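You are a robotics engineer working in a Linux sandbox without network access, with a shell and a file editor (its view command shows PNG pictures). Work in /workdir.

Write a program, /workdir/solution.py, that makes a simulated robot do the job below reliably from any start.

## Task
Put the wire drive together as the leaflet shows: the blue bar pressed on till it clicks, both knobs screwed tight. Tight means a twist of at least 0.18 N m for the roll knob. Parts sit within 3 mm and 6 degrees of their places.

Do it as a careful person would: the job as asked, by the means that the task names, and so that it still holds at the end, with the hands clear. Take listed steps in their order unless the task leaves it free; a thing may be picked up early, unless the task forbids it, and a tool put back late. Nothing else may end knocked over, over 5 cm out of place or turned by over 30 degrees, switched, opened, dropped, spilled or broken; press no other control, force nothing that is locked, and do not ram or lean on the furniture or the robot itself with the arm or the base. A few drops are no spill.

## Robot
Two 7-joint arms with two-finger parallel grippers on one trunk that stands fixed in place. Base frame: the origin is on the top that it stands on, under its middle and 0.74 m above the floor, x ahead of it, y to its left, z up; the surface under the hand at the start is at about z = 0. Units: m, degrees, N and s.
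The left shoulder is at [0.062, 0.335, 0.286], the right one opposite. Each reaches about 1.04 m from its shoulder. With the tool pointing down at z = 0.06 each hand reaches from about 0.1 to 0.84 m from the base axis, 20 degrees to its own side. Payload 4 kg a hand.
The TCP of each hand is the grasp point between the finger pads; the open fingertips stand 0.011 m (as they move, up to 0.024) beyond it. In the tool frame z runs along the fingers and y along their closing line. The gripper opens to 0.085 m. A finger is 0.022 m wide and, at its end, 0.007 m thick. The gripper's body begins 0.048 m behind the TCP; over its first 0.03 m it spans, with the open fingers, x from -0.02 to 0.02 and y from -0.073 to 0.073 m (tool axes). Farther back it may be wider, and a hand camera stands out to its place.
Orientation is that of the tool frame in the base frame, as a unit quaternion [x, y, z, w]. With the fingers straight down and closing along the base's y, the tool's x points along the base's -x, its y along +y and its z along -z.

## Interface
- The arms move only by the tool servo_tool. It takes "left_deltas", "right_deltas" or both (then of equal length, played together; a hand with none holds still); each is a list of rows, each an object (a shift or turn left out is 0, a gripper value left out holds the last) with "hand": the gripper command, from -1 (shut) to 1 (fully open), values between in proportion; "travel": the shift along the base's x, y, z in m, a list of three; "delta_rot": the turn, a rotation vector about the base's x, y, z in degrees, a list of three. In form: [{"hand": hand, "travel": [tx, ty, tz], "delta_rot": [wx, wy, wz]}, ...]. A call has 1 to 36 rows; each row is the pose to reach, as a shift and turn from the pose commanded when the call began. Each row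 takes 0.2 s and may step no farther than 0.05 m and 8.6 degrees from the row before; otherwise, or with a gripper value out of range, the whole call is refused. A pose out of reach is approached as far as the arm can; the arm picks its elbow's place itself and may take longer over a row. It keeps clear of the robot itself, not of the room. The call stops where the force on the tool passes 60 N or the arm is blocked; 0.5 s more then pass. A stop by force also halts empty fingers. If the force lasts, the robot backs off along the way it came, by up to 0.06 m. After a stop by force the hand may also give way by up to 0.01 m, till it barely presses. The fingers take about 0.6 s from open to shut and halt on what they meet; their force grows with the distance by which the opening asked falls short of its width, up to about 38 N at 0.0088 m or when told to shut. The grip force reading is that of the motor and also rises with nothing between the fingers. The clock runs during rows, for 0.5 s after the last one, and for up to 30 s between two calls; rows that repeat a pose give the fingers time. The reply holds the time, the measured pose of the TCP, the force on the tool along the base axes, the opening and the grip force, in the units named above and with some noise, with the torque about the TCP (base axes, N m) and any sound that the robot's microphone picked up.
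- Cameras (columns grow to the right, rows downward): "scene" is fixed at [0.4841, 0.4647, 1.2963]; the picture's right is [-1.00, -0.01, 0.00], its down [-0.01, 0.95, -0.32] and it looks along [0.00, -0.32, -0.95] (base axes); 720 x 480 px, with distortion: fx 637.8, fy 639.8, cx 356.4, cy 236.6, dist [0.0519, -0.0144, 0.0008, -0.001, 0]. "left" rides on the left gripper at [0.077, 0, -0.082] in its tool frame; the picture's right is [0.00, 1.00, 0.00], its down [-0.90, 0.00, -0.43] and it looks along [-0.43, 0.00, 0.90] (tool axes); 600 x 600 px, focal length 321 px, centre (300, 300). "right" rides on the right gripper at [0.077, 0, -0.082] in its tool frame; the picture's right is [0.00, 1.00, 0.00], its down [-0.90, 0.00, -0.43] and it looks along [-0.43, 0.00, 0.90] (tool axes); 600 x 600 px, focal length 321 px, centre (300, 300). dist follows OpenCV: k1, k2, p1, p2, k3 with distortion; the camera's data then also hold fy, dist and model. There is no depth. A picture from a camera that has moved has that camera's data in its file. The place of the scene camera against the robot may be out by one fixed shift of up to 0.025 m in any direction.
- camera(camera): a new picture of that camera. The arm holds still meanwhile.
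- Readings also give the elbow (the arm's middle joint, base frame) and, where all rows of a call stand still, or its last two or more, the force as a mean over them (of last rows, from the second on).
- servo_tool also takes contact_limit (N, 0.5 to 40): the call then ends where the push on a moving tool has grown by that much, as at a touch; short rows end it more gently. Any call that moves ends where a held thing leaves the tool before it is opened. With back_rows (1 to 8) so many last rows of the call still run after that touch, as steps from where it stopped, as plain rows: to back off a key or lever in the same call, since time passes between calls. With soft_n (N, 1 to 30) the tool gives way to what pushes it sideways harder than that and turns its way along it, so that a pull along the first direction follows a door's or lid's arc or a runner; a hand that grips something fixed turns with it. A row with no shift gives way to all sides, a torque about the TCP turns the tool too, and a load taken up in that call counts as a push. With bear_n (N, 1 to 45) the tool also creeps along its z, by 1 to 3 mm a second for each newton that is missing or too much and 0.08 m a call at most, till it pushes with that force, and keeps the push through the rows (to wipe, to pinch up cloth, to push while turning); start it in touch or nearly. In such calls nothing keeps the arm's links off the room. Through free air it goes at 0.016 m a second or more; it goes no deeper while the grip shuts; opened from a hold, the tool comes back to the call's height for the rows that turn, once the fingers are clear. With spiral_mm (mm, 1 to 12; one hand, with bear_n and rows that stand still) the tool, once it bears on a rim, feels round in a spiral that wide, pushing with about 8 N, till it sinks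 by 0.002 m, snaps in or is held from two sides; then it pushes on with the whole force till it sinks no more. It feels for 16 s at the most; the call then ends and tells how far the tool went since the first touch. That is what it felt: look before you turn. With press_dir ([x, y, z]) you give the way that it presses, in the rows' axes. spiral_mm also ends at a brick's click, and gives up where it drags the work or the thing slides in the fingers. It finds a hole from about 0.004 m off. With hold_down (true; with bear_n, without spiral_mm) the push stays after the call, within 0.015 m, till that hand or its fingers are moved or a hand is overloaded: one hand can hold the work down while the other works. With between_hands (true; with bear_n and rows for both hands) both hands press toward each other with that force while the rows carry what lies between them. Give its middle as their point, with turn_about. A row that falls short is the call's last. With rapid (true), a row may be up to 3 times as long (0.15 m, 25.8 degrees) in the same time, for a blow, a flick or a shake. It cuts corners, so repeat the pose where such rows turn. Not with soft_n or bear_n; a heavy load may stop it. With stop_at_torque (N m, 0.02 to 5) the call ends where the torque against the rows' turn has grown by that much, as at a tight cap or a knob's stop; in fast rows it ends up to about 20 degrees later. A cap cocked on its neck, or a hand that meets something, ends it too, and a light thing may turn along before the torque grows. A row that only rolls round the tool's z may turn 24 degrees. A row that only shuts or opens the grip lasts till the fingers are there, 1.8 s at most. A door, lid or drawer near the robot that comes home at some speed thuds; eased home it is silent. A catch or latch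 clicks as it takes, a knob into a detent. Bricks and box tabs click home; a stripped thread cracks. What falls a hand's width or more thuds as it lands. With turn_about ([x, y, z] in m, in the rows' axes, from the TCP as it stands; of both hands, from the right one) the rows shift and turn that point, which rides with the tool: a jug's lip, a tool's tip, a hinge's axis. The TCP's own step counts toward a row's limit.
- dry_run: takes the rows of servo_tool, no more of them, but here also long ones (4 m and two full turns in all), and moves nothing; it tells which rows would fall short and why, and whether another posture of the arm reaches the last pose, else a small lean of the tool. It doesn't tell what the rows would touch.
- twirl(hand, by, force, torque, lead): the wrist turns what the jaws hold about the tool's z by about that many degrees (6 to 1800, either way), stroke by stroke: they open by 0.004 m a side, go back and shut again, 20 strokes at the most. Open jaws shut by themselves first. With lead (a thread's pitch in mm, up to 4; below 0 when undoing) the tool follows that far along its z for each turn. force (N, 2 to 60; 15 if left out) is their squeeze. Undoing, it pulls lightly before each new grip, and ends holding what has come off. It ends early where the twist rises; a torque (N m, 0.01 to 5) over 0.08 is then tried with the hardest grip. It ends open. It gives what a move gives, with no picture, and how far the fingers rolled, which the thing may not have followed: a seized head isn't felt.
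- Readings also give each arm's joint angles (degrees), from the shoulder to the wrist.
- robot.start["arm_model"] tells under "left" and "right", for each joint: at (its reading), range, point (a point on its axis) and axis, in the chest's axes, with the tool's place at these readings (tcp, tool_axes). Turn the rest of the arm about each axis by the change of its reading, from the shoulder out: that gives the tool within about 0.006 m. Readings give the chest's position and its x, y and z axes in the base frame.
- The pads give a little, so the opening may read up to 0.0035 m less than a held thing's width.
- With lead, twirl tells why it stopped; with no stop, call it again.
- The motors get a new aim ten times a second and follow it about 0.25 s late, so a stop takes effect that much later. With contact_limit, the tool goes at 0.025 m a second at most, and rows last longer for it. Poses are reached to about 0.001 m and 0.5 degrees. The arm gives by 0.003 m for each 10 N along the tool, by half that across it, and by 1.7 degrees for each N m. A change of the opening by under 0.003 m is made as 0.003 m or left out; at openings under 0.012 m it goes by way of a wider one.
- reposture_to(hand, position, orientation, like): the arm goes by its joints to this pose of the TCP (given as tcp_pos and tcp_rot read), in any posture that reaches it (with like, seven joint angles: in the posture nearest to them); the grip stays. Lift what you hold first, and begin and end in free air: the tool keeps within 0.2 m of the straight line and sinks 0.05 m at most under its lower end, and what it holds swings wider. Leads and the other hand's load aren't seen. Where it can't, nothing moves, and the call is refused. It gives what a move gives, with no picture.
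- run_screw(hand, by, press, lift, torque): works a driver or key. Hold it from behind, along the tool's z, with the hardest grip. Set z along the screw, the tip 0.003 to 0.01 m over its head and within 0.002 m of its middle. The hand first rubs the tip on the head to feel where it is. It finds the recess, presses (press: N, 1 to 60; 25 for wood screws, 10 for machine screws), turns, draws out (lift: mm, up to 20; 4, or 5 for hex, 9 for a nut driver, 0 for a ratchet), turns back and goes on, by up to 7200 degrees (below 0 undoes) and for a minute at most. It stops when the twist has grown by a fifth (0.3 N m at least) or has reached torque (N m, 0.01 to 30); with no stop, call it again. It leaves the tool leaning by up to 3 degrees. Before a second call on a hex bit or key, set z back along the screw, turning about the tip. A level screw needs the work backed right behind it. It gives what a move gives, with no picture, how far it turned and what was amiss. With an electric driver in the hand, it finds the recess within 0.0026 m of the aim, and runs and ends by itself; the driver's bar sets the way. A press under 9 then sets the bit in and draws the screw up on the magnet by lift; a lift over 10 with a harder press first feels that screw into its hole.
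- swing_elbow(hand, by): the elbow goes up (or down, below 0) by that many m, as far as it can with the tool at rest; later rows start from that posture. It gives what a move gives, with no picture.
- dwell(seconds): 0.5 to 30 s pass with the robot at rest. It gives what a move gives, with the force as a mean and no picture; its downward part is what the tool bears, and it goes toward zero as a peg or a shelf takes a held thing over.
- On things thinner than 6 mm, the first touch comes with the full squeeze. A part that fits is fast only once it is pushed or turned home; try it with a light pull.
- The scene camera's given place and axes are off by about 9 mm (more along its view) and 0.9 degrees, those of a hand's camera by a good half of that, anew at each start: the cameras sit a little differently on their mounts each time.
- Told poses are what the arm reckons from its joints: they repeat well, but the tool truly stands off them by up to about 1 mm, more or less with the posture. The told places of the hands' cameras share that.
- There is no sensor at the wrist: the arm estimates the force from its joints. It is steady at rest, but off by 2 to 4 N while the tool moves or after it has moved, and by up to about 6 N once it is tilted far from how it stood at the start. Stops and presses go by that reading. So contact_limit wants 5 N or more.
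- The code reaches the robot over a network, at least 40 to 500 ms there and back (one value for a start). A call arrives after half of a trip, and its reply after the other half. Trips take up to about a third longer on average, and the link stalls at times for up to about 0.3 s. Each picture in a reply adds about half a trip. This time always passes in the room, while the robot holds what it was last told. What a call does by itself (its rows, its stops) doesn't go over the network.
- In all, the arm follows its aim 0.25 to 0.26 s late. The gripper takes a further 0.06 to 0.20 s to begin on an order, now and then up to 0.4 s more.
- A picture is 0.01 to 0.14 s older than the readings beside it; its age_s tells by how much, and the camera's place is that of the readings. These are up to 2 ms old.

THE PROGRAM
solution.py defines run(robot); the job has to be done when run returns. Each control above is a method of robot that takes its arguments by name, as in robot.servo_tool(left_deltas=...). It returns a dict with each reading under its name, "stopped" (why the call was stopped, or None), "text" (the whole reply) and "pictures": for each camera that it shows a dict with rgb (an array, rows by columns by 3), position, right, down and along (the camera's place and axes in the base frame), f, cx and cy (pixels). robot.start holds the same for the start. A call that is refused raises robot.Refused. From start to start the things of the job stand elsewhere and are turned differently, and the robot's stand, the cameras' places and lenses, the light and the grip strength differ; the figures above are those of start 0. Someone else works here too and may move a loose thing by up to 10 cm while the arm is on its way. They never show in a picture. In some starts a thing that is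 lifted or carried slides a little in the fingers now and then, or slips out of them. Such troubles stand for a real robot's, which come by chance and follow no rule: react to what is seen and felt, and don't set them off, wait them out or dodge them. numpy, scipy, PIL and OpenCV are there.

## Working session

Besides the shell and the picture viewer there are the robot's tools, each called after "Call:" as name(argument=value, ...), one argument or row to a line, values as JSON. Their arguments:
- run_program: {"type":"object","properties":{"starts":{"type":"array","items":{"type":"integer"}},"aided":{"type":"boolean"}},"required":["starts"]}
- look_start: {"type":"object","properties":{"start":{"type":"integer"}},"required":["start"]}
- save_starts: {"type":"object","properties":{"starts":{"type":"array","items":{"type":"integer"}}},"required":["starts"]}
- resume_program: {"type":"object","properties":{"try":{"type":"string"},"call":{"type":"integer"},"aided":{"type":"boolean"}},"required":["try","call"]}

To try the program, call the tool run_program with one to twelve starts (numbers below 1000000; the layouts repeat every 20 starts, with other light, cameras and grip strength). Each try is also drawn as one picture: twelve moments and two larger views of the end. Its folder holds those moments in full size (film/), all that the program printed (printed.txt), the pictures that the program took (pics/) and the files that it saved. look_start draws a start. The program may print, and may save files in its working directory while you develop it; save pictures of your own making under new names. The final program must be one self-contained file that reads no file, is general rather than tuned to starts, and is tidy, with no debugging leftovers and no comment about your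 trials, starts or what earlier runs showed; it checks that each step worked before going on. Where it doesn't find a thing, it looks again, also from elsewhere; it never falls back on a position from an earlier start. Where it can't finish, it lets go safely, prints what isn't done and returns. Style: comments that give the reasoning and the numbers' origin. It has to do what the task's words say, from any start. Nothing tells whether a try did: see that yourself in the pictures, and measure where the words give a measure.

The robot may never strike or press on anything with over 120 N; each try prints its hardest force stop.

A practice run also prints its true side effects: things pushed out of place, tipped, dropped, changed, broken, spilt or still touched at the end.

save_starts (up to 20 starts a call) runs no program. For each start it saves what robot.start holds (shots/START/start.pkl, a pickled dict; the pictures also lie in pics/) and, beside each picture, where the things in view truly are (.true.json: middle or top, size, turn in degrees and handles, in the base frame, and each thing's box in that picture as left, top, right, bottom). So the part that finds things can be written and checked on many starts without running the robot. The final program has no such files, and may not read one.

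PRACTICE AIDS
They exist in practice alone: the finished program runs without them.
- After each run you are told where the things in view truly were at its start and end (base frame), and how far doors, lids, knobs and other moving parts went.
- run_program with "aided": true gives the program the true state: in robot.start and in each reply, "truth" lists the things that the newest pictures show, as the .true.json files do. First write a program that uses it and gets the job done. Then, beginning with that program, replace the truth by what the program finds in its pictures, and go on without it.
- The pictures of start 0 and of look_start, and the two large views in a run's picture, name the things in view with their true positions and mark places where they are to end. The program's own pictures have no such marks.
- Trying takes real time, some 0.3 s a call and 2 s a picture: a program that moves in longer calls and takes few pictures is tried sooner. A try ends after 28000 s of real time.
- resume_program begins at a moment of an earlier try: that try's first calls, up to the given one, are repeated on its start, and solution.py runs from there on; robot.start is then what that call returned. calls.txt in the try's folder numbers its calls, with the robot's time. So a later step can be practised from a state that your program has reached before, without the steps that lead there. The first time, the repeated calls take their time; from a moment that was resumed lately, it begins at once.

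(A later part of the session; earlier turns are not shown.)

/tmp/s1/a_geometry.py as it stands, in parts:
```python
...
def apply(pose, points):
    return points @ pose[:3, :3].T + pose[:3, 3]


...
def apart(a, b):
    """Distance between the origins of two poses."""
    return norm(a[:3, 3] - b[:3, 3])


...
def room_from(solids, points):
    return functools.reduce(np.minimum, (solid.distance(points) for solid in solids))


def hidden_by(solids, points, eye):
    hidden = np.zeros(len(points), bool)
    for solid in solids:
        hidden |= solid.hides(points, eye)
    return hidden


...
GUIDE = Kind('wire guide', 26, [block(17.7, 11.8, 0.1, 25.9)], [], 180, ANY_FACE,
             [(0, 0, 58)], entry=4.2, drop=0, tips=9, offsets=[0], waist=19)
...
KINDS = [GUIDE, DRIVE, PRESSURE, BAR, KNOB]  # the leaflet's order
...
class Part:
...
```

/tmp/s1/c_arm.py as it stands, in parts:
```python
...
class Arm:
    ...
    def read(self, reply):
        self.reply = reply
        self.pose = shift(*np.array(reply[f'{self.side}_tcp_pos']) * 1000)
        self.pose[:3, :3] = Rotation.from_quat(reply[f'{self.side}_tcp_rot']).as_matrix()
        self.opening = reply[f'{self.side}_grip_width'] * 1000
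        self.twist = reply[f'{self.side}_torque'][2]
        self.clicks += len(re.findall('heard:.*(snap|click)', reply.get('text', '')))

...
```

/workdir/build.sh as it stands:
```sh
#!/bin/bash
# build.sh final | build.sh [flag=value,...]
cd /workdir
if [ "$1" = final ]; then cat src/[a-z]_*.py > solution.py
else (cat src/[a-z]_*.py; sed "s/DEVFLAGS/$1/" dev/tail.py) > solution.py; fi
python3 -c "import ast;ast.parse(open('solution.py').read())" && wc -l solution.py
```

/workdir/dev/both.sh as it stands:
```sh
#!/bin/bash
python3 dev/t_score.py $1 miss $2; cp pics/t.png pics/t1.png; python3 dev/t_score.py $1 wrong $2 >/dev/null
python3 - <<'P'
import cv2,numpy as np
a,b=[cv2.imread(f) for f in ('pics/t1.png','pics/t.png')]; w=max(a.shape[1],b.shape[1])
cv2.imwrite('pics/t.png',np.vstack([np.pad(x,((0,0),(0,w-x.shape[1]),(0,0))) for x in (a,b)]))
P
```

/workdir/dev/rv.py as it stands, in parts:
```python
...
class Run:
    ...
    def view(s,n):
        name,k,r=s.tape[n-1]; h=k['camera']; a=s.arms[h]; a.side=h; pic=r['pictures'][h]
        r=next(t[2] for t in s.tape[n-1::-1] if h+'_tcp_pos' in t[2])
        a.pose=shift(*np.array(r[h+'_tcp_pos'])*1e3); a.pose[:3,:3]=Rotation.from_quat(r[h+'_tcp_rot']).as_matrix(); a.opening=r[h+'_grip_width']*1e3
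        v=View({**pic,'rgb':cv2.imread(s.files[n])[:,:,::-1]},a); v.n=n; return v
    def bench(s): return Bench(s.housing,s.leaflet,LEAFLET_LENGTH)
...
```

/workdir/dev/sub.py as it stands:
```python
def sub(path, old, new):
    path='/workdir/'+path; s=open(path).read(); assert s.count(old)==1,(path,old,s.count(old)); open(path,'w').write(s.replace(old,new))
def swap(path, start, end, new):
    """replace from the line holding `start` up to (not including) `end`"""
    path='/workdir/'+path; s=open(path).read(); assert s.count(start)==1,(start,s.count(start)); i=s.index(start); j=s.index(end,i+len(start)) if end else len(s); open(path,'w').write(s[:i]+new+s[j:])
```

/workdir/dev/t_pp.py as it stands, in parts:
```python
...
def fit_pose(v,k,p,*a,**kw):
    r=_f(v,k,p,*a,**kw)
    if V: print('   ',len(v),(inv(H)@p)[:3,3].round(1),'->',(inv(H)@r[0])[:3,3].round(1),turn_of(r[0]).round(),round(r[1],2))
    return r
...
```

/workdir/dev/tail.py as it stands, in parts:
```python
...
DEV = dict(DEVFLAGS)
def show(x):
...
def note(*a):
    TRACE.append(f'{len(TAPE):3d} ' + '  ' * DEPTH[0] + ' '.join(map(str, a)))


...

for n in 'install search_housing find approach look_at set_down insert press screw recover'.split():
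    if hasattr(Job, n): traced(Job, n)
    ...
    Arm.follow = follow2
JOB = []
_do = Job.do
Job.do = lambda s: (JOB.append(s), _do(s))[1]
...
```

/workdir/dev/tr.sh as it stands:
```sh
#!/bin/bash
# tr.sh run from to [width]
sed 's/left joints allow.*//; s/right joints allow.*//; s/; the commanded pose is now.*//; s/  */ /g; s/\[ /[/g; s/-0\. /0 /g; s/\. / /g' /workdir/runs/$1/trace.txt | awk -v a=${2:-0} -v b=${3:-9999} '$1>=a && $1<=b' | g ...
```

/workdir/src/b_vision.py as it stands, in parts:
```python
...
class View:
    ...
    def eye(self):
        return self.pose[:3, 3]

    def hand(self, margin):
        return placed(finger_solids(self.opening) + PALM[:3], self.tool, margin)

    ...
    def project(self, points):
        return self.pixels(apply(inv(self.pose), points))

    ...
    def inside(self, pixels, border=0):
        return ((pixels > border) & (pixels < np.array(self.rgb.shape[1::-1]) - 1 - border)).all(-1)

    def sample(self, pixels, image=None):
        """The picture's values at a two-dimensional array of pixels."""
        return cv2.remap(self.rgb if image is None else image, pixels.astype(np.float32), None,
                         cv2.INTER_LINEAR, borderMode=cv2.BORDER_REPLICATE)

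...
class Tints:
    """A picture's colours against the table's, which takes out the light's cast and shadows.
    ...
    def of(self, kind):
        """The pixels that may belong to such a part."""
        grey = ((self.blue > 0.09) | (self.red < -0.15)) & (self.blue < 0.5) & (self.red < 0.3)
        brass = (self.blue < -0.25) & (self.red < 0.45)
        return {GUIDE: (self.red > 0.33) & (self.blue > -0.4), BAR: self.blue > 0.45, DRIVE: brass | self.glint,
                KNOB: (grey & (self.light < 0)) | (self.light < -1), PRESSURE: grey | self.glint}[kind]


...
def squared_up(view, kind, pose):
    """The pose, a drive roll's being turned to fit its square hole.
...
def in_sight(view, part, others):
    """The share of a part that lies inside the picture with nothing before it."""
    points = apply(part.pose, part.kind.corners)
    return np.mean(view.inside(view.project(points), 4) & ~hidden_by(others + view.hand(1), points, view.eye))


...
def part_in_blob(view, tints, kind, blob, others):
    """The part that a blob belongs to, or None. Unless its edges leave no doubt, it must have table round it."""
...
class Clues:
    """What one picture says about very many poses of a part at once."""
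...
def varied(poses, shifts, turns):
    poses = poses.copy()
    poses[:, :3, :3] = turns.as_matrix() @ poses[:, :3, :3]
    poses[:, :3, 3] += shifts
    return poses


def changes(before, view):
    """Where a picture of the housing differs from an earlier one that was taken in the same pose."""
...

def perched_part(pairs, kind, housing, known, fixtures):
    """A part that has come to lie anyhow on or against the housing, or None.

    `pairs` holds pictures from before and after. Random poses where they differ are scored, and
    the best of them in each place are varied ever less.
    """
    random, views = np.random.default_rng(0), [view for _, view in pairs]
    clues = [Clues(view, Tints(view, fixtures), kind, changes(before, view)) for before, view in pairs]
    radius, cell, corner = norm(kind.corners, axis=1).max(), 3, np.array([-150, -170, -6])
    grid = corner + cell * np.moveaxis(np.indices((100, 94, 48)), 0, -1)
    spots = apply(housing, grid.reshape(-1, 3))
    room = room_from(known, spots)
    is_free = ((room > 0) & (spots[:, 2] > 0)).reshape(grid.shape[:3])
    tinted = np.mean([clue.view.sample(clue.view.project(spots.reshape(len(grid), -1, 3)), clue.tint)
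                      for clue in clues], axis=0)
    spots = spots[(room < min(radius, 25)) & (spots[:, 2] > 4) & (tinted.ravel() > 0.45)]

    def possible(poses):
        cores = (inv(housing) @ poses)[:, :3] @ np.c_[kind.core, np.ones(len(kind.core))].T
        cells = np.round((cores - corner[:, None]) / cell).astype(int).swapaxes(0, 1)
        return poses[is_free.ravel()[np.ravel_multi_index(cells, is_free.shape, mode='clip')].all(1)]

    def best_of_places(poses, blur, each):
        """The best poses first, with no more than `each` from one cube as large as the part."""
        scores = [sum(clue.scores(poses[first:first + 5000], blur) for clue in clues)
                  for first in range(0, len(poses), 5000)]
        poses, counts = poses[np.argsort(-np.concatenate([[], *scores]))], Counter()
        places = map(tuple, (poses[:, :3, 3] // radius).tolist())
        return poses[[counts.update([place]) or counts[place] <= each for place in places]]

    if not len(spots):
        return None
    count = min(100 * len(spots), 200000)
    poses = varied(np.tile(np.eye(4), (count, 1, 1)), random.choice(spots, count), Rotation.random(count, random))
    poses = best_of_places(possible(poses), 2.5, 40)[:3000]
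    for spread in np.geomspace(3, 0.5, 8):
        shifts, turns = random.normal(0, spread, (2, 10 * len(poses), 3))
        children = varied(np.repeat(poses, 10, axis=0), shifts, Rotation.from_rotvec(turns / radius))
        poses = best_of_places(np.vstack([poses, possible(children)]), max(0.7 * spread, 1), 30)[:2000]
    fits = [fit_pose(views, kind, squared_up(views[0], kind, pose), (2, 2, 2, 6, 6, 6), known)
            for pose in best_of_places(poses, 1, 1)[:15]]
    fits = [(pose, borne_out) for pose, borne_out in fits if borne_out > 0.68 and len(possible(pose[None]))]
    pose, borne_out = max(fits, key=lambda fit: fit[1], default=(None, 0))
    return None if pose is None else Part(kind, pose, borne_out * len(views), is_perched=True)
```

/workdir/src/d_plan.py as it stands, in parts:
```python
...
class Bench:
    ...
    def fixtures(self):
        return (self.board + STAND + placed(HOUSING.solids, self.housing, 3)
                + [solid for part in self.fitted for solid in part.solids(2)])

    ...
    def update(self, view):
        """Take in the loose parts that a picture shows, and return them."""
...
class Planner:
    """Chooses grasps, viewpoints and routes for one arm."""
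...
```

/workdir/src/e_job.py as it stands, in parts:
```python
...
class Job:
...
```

```bash
cd /workdir; python3 - <<'E'
exec(open('dev/sub.py').read())
V='src/b_vision.py'
swap(V,"def perched_part(",None,'''def perched_part(pairs, kind, housing, known, fixtures):
    """A part that has come to lie anyhow on or against the housing, or None.

    `pairs` holds pictures from before and after. Random poses where they differ are scored, and
    the best of them in each place are varied ever less.
    """
    random, views = np.random.default_rng(), [view for _, view in pairs]
    clues = [Clues(view, Tints(view, fixtures), kind, changes(before, view)) for before, view in pairs]
    radius, cell, corner, size = norm(kind.corners, axis=1).max(), 3, np.array([-150, -180, -5]), (100, 100, 48)
    spots = apply(housing, corner + cell * np.indices(size).reshape(3, -1).T)
    room = room_from(known, spots)
    is_free = (room > -1.5) & (spots[:, 2] > 0)
    # For each cell, the share of the pictures that show the part's colour there, of those that can.
    tinted = sum(clue.view.sample(clue.view.project(spots.reshape(size[0], -1, 3)), clue.tint) for clue in clues)
    tinted = np.where(is_free & (tinted.ravel() > 0.9), tinted.ravel(), 0)
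    some = spots[tinted > 0]
    tinted[tinted > 0] /= np.maximum(2.5, sum(view.inside(view.project(some))
                                              & ~hidden_by(known + view.hand(0), some, view.eye) for view in views))
    spots = spots[(room < min(radius, 25)) & (spots[:, 2] > 4) & (tinted > 0.45)]

    def possible(poses, least_tint=0.0):
        cores = (inv(housing) @ poses)[:, :3] @ np.c_[kind.core, np.ones(len(kind.core))].T
        cells = np.round((cores - corner[:, None]) / cell).astype(int).swapaxes(0, 1)
        cells = np.ravel_multi_index(cells, size, mode='clip')
        return poses[is_free[cells].all(1) & (tinted[cells].mean(1) >= least_tint)]

    def best_of_places(poses, blur, each):
        """The best poses first, with no more than `each` from one cube as large as the part."""
        scores = [sum(clue.scores(poses[first:first + 5000], blur) for clue in clues)
                  for first in range(0, len(poses), 5000)]
        poses, counts = poses[np.argsort(-np.concatenate([[], *scores]))], Counter()
        places = map(tuple, (poses[:, :3, 3] // radius).tolist())
        return poses[[counts.update([place]) or counts[place] <= each for place in places]]

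    poses, count = np.zeros((0, 4, 4)), 40000
    for _ in range(30):  # few poses of the long bar fit in between the other things
        if len(poses) < min(30 * len(spots), 100000):
            drawn = varied(np.tile(np.eye(4), (count, 1, 1)), random.choice(spots, count), Rotation.random(count, random))
            poses = np.vstack([poses, possible(drawn, 0.4)])
    if not len(poses):
        return None
    poses = best_of_places(poses, 2.5, 40)[:3000]
    for spread in np.geomspace(3, 0.5, 8):
        shifts, turns = random.normal(0, spread, (2, 10 * len(poses), 3))
        children = varied(np.repeat(poses, 10, axis=0), shifts, Rotation.from_rotvec(turns / radius))
        poses = best_of_places(np.vstack([poses, possible(children)]), max(0.7 * spread, 1), 30)[:2000]
    parts = []
    for pose in best_of_places(poses, 1, 1)[:15]:
        shown = [view for view in views if in_sight(view, Part(kind, pose), known) > 0.45]
        if len(shown) > 1:
            pose, borne_out = fit_pose(shown, kind, squared_up(shown[0], kind, pose), (2, 2, 2, 6, 6, 6), known)
            if borne_out > 0.68 and len(possible(pose[None])):
                parts.append(Part(kind, pose, borne_out * min(len(shown), 4), is_perched=True))
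    return max(parts, key=lambda part: part.trust, default=None)
''')
E
cat /tmp/d3.log; for i in 1 2; do OMP_NUM_THREADS=1 python3 dev/t_pp.py 024_start213; done
```

```text
024_start213 115 drive roll 4 | None 6s | was  <drive roll T[ 630.5  131.2    6.6    1.1   -0.9 -132.8] d3.7> . (7s 
024_start213 189 drive roll 4 | (array([513.6,  34.8,  64. ]), array([  -1.,    1., -155.]), np.float64(3.86)) 14s | was  <drive roll P[ 513.6   34.8   64.    -1.3    1.1 -154.7] d3.9> . (12s
024_start213 303 pressure roll 4 | (array([511.8, -34.9,  63.7]), array([ -1.,  -0., 144.]), np.float64(3.74)) 14s | was  <pressure roll P[511.8 -34.9  63.7  -0.3  -0.5  24.9] d3.7> . (10s cp
024_start213 380 keeper bar 4 | None 10s | was  None . (6s cpu)
024_start213 447 keeper bar 4 | (array([571.8, -13.2,  78.7]), array([ -50., -152.,   12.]), np.float64(3.82)) 11s | was  None . (7s cpu)
024_start213 514 keeper bar 4 | (array([571.8, -13.3,  78.6]), array([161., -53., -29.]), np.float64(3.81)) 10s | was  None . (6s cpu)
024_start213 115 drive roll 4 | None 6s | was  <drive roll T[ 630.5  131.2    6.6    1.1   -0.9 -132.8] d3.7> . (7s 
024_start213 189 drive roll 4 | (array([513.6,  34.8,  64. ]), array([ -0.,   1., -65.]), np.float64(3.85)) 14s | was  <drive roll P[ 513.6   34.8   64.    -1.3    1.1 -154.7] d3.9> . (12s
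024_start213 303 pressure roll 4 | (array([511.8, -34.9,  63.7]), array([-0., -1.,  7.]), np.float64(3.71)) 15s | was  <pressure roll P[511.8 -34.9  63.7  -0.3  -0.5  24.9] d3.7> . (10s cp
024_start213 380 keeper bar 4 | (array([571.9, -12.7,  77.7]), array([161., -53., -30.]), np.float64(3.78)) 10s | was  None . (6s cpu)
024_start213 447 keeper bar 4 | (array([571.8, -13.2,  78.7]), array([ -50., -152.,   12.]), np.float64(3.85)) 10s | was  None . (7s cpu)
024_start213 514 keeper bar 4 | (array([571.8, -13.3,  78.6]), array([161., -53., -29.]), np.float64(3.81)) 11s | was  None . (6s cpu)
```

```bash
cd /workdir; for i in 1 2 3 4 5 6; do OMP_NUM_THREADS=1 python3 dev/t_pp.py -v 024_start213:380,447 | grep -v "^    1" | awk '/^024/{print; n=0; next} n++<2' | cut -c1-150; done; cat /tmp/d3.log
```

```text
    4 [-10.  -12.5  77. ] -> [ -9.6 -12.4  77.7] [161. -53. -30.] 0.95
    4 [-13.8 -10.2  76.6] -> [-12.4 -10.3  78.6] [161. -53. -29.] 0.51
024_start213 380 keeper bar 4 | (array([571.9, -12.7,  77.7]), array([161., -53., -30.]), np.float64(3.78)) 11s | was  None . (6s cpu)
    4 [ -9.9 -13.1  78.4] -> [ -9.7 -12.9  78.7] [ -50. -152.   12.] 0.96
    4 [-13.8 -10.8  78.5] -> [-12.4 -10.8  79.6] [160. -53. -29.] 0.51
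024_start213 447 keeper bar 4 | (array([571.8, -13.2,  78.7]), array([ -50., -152.,   12.]), np.float64(3.85)) 12s | was  None . (7s cpu)
    4 [-10.  -12.4  77.1] -> [ -9.6 -12.3  77.7] [ -50. -152.   11.] 0.94
    4 [-13.6 -11.   76.9] -> [-12.3 -10.3  78.6] [161. -53. -29.] 0.49
024_start213 380 keeper bar 4 | (array([571.9, -12.7,  77.7]), array([ -50., -152.,   11.]), np.float64(3.77)) 11s | was  None . (6s cpu)
    4 [ -9.7 -13.8  80.2] -> [ -9.9 -14.   80.7] [ -9. -78. 115.] 0.44
    4 [-13.7 -11.1  78.4] -> [-12.3 -10.8  79.6] [ -50. -152.   12.] 0.52
024_start213 447 keeper bar 4 | None 11s | was  None . (7s cpu)
    4 [ -9.9 -12.   77.5] -> [ -9.6 -12.3  77.7] [161. -53. -30.] 0.95
    4 [-13.8  -9.9  77.6] -> [-12.4 -10.2  78.6] [161. -53. -29.] 0.5
024_start213 380 keeper bar 4 | (array([571.9, -12.7,  77.7]), array([161., -53., -30.]), np.float64(3.78)) 11s | was  None . (6s cpu)
    4 [-10.1 -12.9  78.1] -> [ -9.7 -12.9  78.7] [ -50. -152.   12.] 0.96
    4 [-13.6 -11.3  77.3] -> [-12.1 -11.5  78.1] [ -51. -148.    9.] 0.37
024_start213 447 keeper bar 4 | (array([571.8, -13.2,  78.7]), array([ -50., -152.,   12.]), np.float64(3.85)) 12s | was  None . (7s cpu)
    4 [-10.2 -13.6  80.1] -> [-10.4 -14.1  79.9] [-16. -88. 109.] 0.42
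    4 [-13.7 -11.   79.7] -> [-12.1 -10.4  78.5] [160. -53. -30.] 0.47
024_start213 380 keeper bar 4 | None 11s | was  None . (6s cpu)
    4 [ -8.6 -11.9  80.3] -> [ -8.7 -11.9  79.4] [-109.   48.   -7.] 0.52
    4 [-13.6 -10.4  78.7] -> [-12.3 -10.8  79.6] [161. -53. -29.] 0.51
024_start213 447 keeper bar 4 | None 12s | was  None . (7s cpu)
    4 [ -9.9 -12.7  76.8] -> [ -9.6 -12.3  77.7] [ -50. -152.   11.] 0.95
    4 [-13.6 -10.3  77.7] -> [-12.3 -10.3  78.6] [161. -53. -29.] 0.51
024_start213 380 keeper bar 4 | (array([571.9, -12.7,  77.7]), array([ -50., -152.,   11.]), np.float64(3.78)) 12s | was  None . (6s cpu)
    4 [-10.2 -12.9  78.4] -> [ -9.7 -12.9  78.7] [ -50. -152.   12.] 0.96
    4 [-13.8 -10.5  78.6] -> [-12.4 -10.7  79.6] [160. -53. -29.] 0.51
024_start213 447 keeper bar 4 | (array([571.8, -13.2,  78.7]), array([ -50., -152.,   12.]), np.float64(3.85)) 12s | was  None . (7s cpu)
    4 [ -8.5 -11.3  79.2] -> [ -8.7 -11.5  78.4] [-108.   48.   -7.] 0.49
    4 [-13.6 -11.7  81.3] -> [-13.3 -11.9  81.5] [-14. -88. 108.] 0.41
024_start213 380 keeper bar 4 | None 12s | was  None . (6s cpu)
    4 [ -9.8 -13.2  78.2] -> [ -9.7 -12.9  78.7] [161. -53. -29.] 0.96
    4 [-13.7 -10.9  78.3] -> [-12.2 -10.9  79.5] [161. -53. -29.] 0.52
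024_start213 447 keeper bar 4 | (array([571.8, -13.2,  78.7]), array([161., -53., -29.]), np.float64(3.85)) 12s | was  None . (7s cpu)
```

```bash
cd /workdir; python3 - <<'E'
exec(open('dev/sub.py').read())
V='src/b_vision.py'
sub(V,'''        """The best poses first, with no more than `each` from one cube as large as the part."""''',
'''        """The best poses first, with no more than `each` that lie in one place and face one way."""''')
sub(V,'''        places = map(tuple, (poses[:, :3, 3] // radius).tolist())
''','''        places = map(tuple, (poses[:, :3, 3] // radius + np.round(0.8 * poses[:, :3, 2]) * 99 * (not kind.is_roll)).tolist())
''')
sub(V,'''        places = map(tuple, (poses[:, :3, 3] // radius + np.round(0.8 * poses[:, :3, 2]) * 99 * (not kind.is_roll)).tolist())
''','''        facing = np.round(0.8 * poses[:, :3, 2]) * (not kind.is_roll)
        places = map(tuple, np.c_[poses[:, :3, 3] // radius, facing].tolist())
''')
sub(V,"best_of_places(poses, 1, 1)[:15]","best_of_places(poses, 1, 1)[:20]")
E
for i in 1 2 3 4 ; do OMP_NUM_THREADS=1 python3 dev/t_pp.py 024_start213:380,447,514 | cut -c1-150; done; cat /tmp/d3.log
```

```text
024_start213 380 keeper bar 4 | (array([571.9, -12.7,  77.7]), array([161., -53., -30.]), np.float64(3.77)) 18s | was  None . (6s cpu)
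024_start213 447 keeper bar 4 | (array([571.8, -13.2,  78.7]), array([ -50., -152.,   12.]), np.float64(3.85)) 18s | was  None . (7s cpu)
024_start213 514 keeper bar 4 | (array([571.8, -13.3,  78.6]), array([161., -53., -29.]), np.float64(3.81)) 18s | was  None . (6s cpu)
024_start213 380 keeper bar 4 | (array([571.9, -12.7,  77.7]), array([ -50., -152.,   11.]), np.float64(3.78)) 19s | was  None . (6s cpu)
024_start213 447 keeper bar 4 | (array([571.8, -13.2,  78.7]), array([161., -53., -29.]), np.float64(3.85)) 18s | was  None . (7s cpu)
024_start213 514 keeper bar 4 | (array([571.8, -13.3,  78.6]), array([161., -53., -29.]), np.float64(3.81)) 18s | was  None . (6s cpu)
024_start213 380 keeper bar 4 | (array([571.9, -12.7,  77.7]), array([161., -53., -30.]), np.float64(3.78)) 18s | was  None . (6s cpu)
024_start213 447 keeper bar 4 | (array([571.8, -13.2,  78.7]), array([161., -53., -29.]), np.float64(3.85)) 18s | was  None . (7s cpu)
024_start213 514 keeper bar 4 | (array([571.8, -13.3,  78.6]), array([161., -53., -29.]), np.float64(3.81)) 17s | was  None . (6s cpu)
024_start213 380 keeper bar 4 | (array([571.9, -12.7,  77.7]), array([ -50., -152.,   11.]), np.float64(3.77)) 18s | was  None . (6s cpu)
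024_start213 447 keeper bar 4 | (array([571.8, -13.2,  78.7]), array([161., -53., -29.]), np.float64(3.85)) 17s | was  None . (7s cpu)
024_start213 514 keeper bar 4 | (array([571.8, -13.3,  78.6]), array([161., -53., -29.]), np.float64(3.81)) 18s | was  None . (6s cpu)
1101 1389s
```

```bash
cd /workdir; dev/both.sh /tmp/d3.pkl 0.5; (OMP_NUM_THREADS=1 python3 dev/t_pp.py '023_*' > /tmp/pp23.log 2>&1 &); (OMP_NUM_THREADS=1 python3 dev/t_pp.py '024_start21[24]' 024_start225 '026_*' > /tmp/pp24.log 2>&1 &)
```

```text
wire guide     near:  162 ok   4 wrong  32 miss   far:   37 ok   0 wrong  30 miss  
drive roll     near:  389 ok   0 wrong   0 miss   far:  178 ok   0 wrong   1 miss  
pressure roll  near:  449 ok   0 wrong   0 miss   far:  149 ok   2 wrong   0 miss  
keeper bar     near:  128 ok   0 wrong   0 miss   far:   55 ok   2 wrong   0 miss  
roll knob      near:  326 ok   0 wrong   4 miss   far:  104 ok   0 wrong   0 miss  
{'miss': 67, 'wrong': 15, 'extra': 345}
```

View /workdir/pics/t.png

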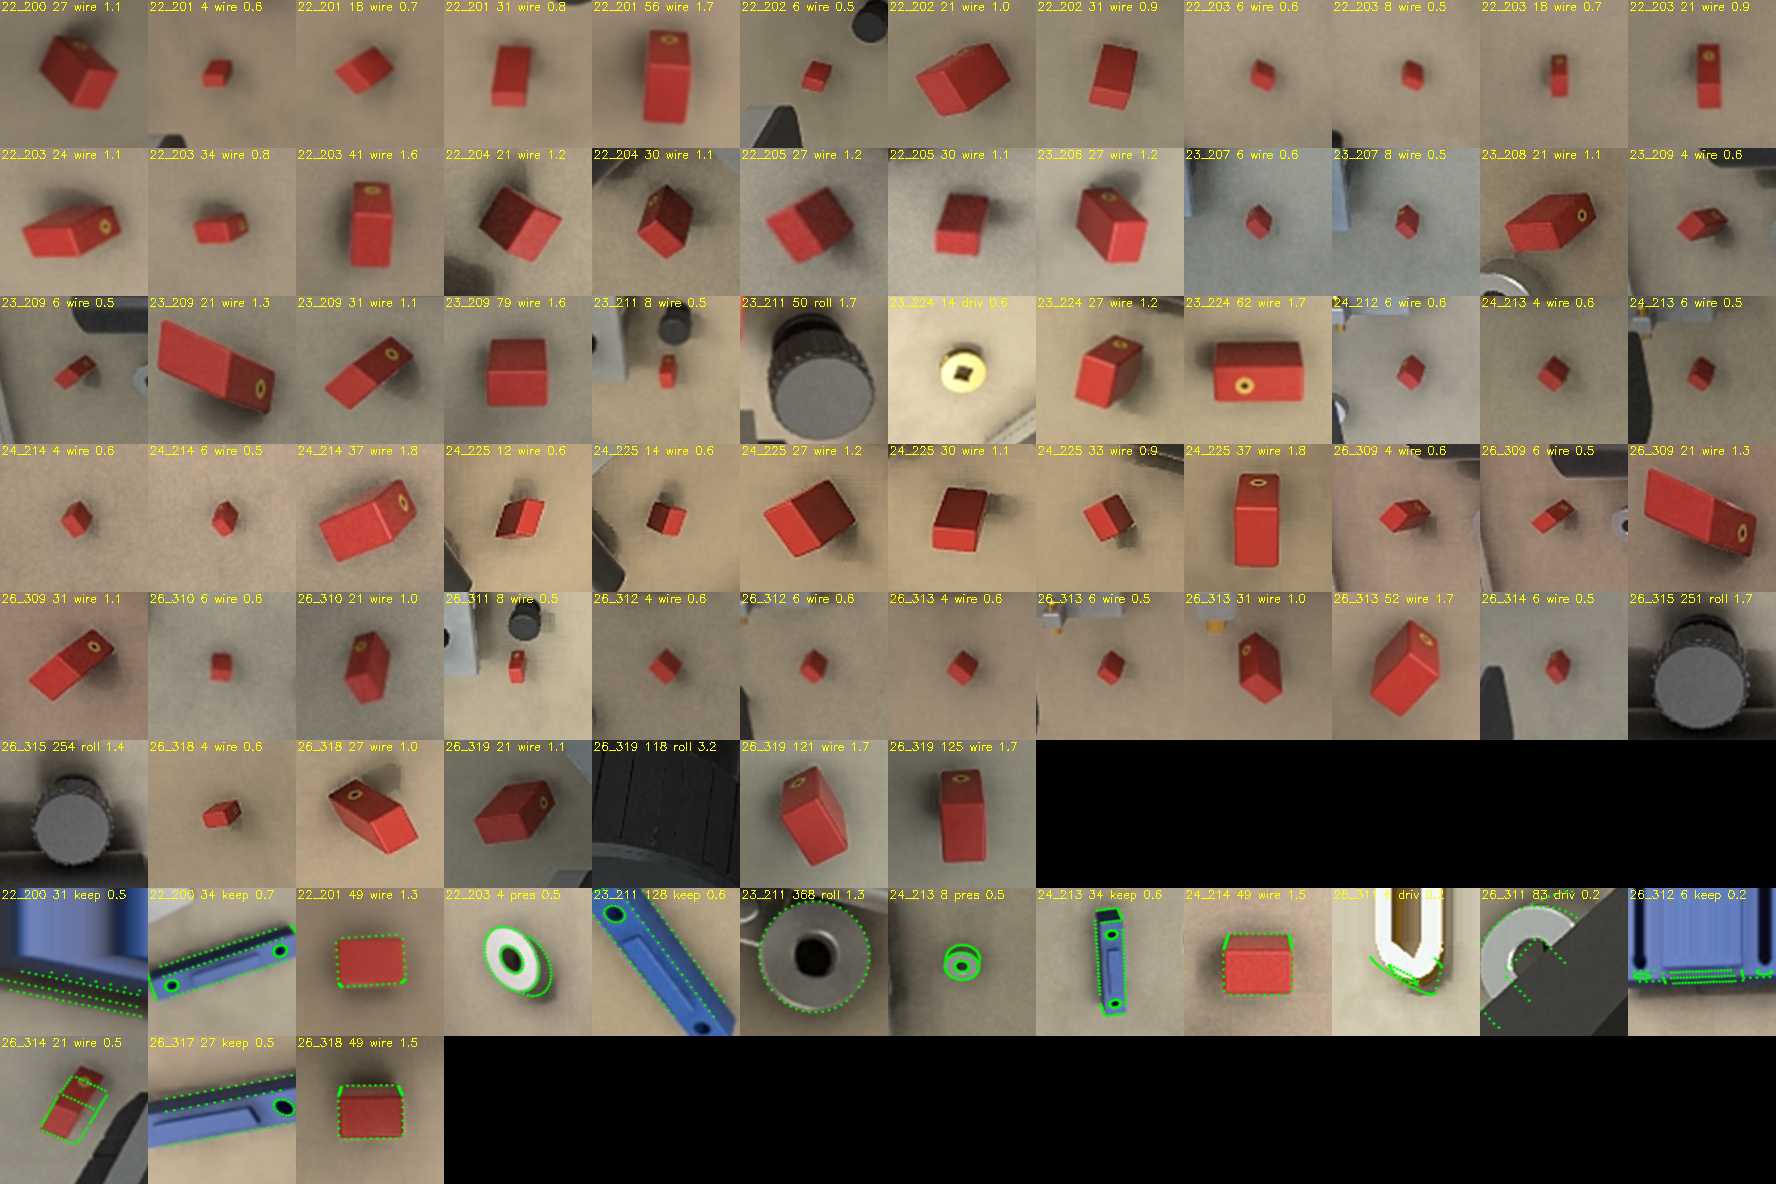

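```bash
cd /workdir; python3 - <<'E'
exec(open('dev/sub.py').read())
sub('src/b_vision.py',"(self.red > 0.33) & (self.blue > -0.4)","(self.red > 0.33) & (self.red > -self.blue)")
E
cat > /tmp/x.py <<'E'
exec(open('/workdir/dev/rv.py').read())
cv2.setNumThreads(1)
A=pickle.load(open('/tmp/d3.pkl','rb')); R={}; n=ok=0
for key,(P,now,ever) in sorted(A.items()):
    for t in now:
        if t[0]=='wire guide' and t[2]>.95 and t[3]>.5 and t[4]>.45 and not any(apart(p[1],t[1])<6 for p in P):
            r=R.get(key[0]) or Run(key[0]); R[key[0]]=r; v=r.view(key[1]); fix=r.bench().fixtures(); T=Tints(v,fix)
            m=cv2.morphologyEx((T.of(GUIDE)&T.free).astype(np.uint8),cv2.MORPH_OPEN,np.ones((2,2))); found=[]
            for c in cv2.findContours(m, cv2.RETR_EXTERNAL, cv2.CHAIN_APPROX_NONE)[0]:
                p=part_in_blob(v,T,GUIDE,cv2.drawContours(np.zeros_like(m),[c],0,1,cv2.FILLED)>0,fix)
                if p: found.append(p)
            good=any(apart(p.pose,t[1])<6 for p in found); n+=1; ok+=good
            if not good: print(key,t[3])
print(ok,n)
E
OMP_NUM_THREADS=1 python3 /tmp/x.py; cat /tmp/pp23.log /tmp/pp24.log | cut -c1-200
```

```text
('022_start203', 8) 0.520522921375721
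62 63
Traceback (most recent call last):
  File "/workdir/dev/t_pp.py", line 29, in <module>
    t0=time.process_time(); p=perched_part(pairs,kind,b.housing,b.solids(),b.fixtures())
                              ~~~~~~~~~~~~^^^^^^^^^^^^^^^^^^^^^^^^^^^^^^^^^^^^^^^^^^^^^^
  File "/workdir/built.py", line 933, in perched_part
AttributeError: 'int' object has no attribute 'ravel'
024_start212 133 drive roll 4 | None 15s | was  None . (11s cpu)
024_start212 167 drive roll 4 | None 17s | was  None . (11s cpu)
024_start212 216 pressure roll 4 | None 16s | was  None . (11s cpu)
```

```bash
cd /workdir; python3 - <<'E'
exec(open('dev/sub.py').read())
T='dev/tail.py'
sub(T,"'install search_housing find approach look_at set_down insert press screw recover'","'install search_housing find approach look_at set_down insert press screw recover sweep'")
sub(T,"JOB = []\n",'''if DEV.get('sweeps'):
    # test harness: the first look at each part finds no grasp, so that it is swept
    _approach, _sweeps, _swept = Job.approach, Planner.sweeps, set()
    def approach(s, part, holds):
        part, grasp = _approach(s, part, holds); n = sum(map(s.wanted, KINDS))
        if n not in _swept: _swept.add(n); return part, None
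        return part, grasp
    Job.approach = approach
    def sweeps(s, part):
        for x in _sweeps(s, part):
            if x.is_on_top == (len(_swept) % 2 == int(JOB[0].bench.housing[0, 3]) % 2): note('SWEEP', show(x.tool), x.way, x.is_on_top); yield x
    Planner.sweeps = sweeps
JOB = []
''')
E
./build.sh "noscrew=1,sweeps=1"; cat dev/key.sh
```

```text
2124 solution.py
#!/bin/bash
dev/tr.sh $1 ${2:-0} ${3:-9999} ${4:-140} | grep -E "!!|DROPPED|^ *[0-9]+ (take|approach|install)|height_over|follow-> False|tighten|grasp-> None|Traceback|Error" | sed 's/ q7.*Tz[-0-9.]*//; s/Setback //'
```

Call:
run_program(
  starts=[401,402],
)

```text
start 401: the program ran to its end; ended at 799 s after 937 calls; force stops 0; side effects: none; picture: runs/027_start401/film.png
truly, at the start (base frame, m): drive roll middle [0.693, -0.054, 0.006], turned -162.0 degrees; pressure roll middle [0.35, -0.093, 0.006], turned 158.0 degrees; drive roll middle [0.278, -0.075, 0.006], turned 16.0 degrees; pressure roll middle [0.485, 0.152, 0.006], turned -42.0 degrees; wire guide middle [0.792, -0.008, 0.013], turned 88.0 degrees; roll knob middle [0.701, 0.027, 0.016], turned -88.0 degrees; roll knob middle [0.461, -0.063, 0.016], turned 86.0 degrees; keeper bar middle [0.176, 0.058, 0.008], turned 126.0 degrees; leaflet middle [0.611, -0.256, 0.133], turned 171.0 degrees
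truly, at the end (base frame, m): drive roll middle [0.376, -0.001, 0.006], turned -180.0 degrees; pressure roll middle [0.35, -0.093, 0.006], turned 158.0 degrees; drive roll middle [0.278, -0.075, 0.006], turned 16.0 degrees; pressure roll middle [0.485, 0.152, 0.006], turned -42.0 degrees; wire guide middle [0.53, 0.05, 0.071], turned 0.0 degrees; roll knob middle [0.701, 0.027, 0.016], turned -88.0 degrees; roll knob middle [0.461, -0.063, 0.016], turned 86.0 degrees; keeper bar middle [0.176, 0.058, 0.008], turned 126.0 degrees; leaflet middle [0.611, -0.256, 0.133], turned 171.0 degrees
Stopped: the drive roll could not be fitted: there is no clear way. Not done: drive roll, pressure roll, keeper bar, roll knob
937 calls, 802 s; ['there is no clear way', 'Unfinished the drive roll could not be fitted: there is no clear way']

start 402: the program ran to its end; ended at 1181 s after 552 calls; force stops 0; side effects: none; picture: runs/027_start402/film.png
truly, at the start (base frame, m): drive roll middle [0.453, 0.261, 0.006], turned 3.0 degrees; pressure roll middle [0.387, 0.21, 0.006], turned 148.0 degrees; drive roll middle [0.283, 0.066, 0.006], turned 130.0 degrees; pressure roll middle [0.508, -0.076, 0.006], turned 44.0 degrees; wire guide middle [0.671, -0.016, 0.013], turned -108.0 degrees; roll knob middle [0.614, 0.039, 0.016], turned 156.0 degrees; roll knob middle [0.387, -0.105, 0.016], turned -101.0 degrees; keeper bar middle [0.175, -0.089, 0.008], turned -80.0 degrees; leaflet middle [0.454, -0.271, 0.133], turned -178.0 degrees
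truly, at the end (base frame, m): drive roll middle [0.446, 0.069, 0.067], turned -91.0 degrees; pressure roll middle [0.446, 0.035, 0.067], turned 76.0 degrees; drive roll middle [0.514, 0.069, 0.067], turned 88.0 degrees; pressure roll middle [0.514, 0.034, 0.067], turned 42.0 degrees; wire guide middle [0.48, 0.05, 0.071], turned 0.0 degrees; roll knob middle [0.514, 0.069, 0.095], turned -49.0 degrees; roll knob middle [0.446, 0.069, 0.095], turned -86.0 degrees; keeper bar middle [0.48, 0.034, 0.082], turned 0.0 degrees; leaflet middle [0.454, -0.271, 0.133], turned -178.0 degrees
552 calls, 1135 s; ['the drive roll slipped out', 'the pressure roll slipped out']
```

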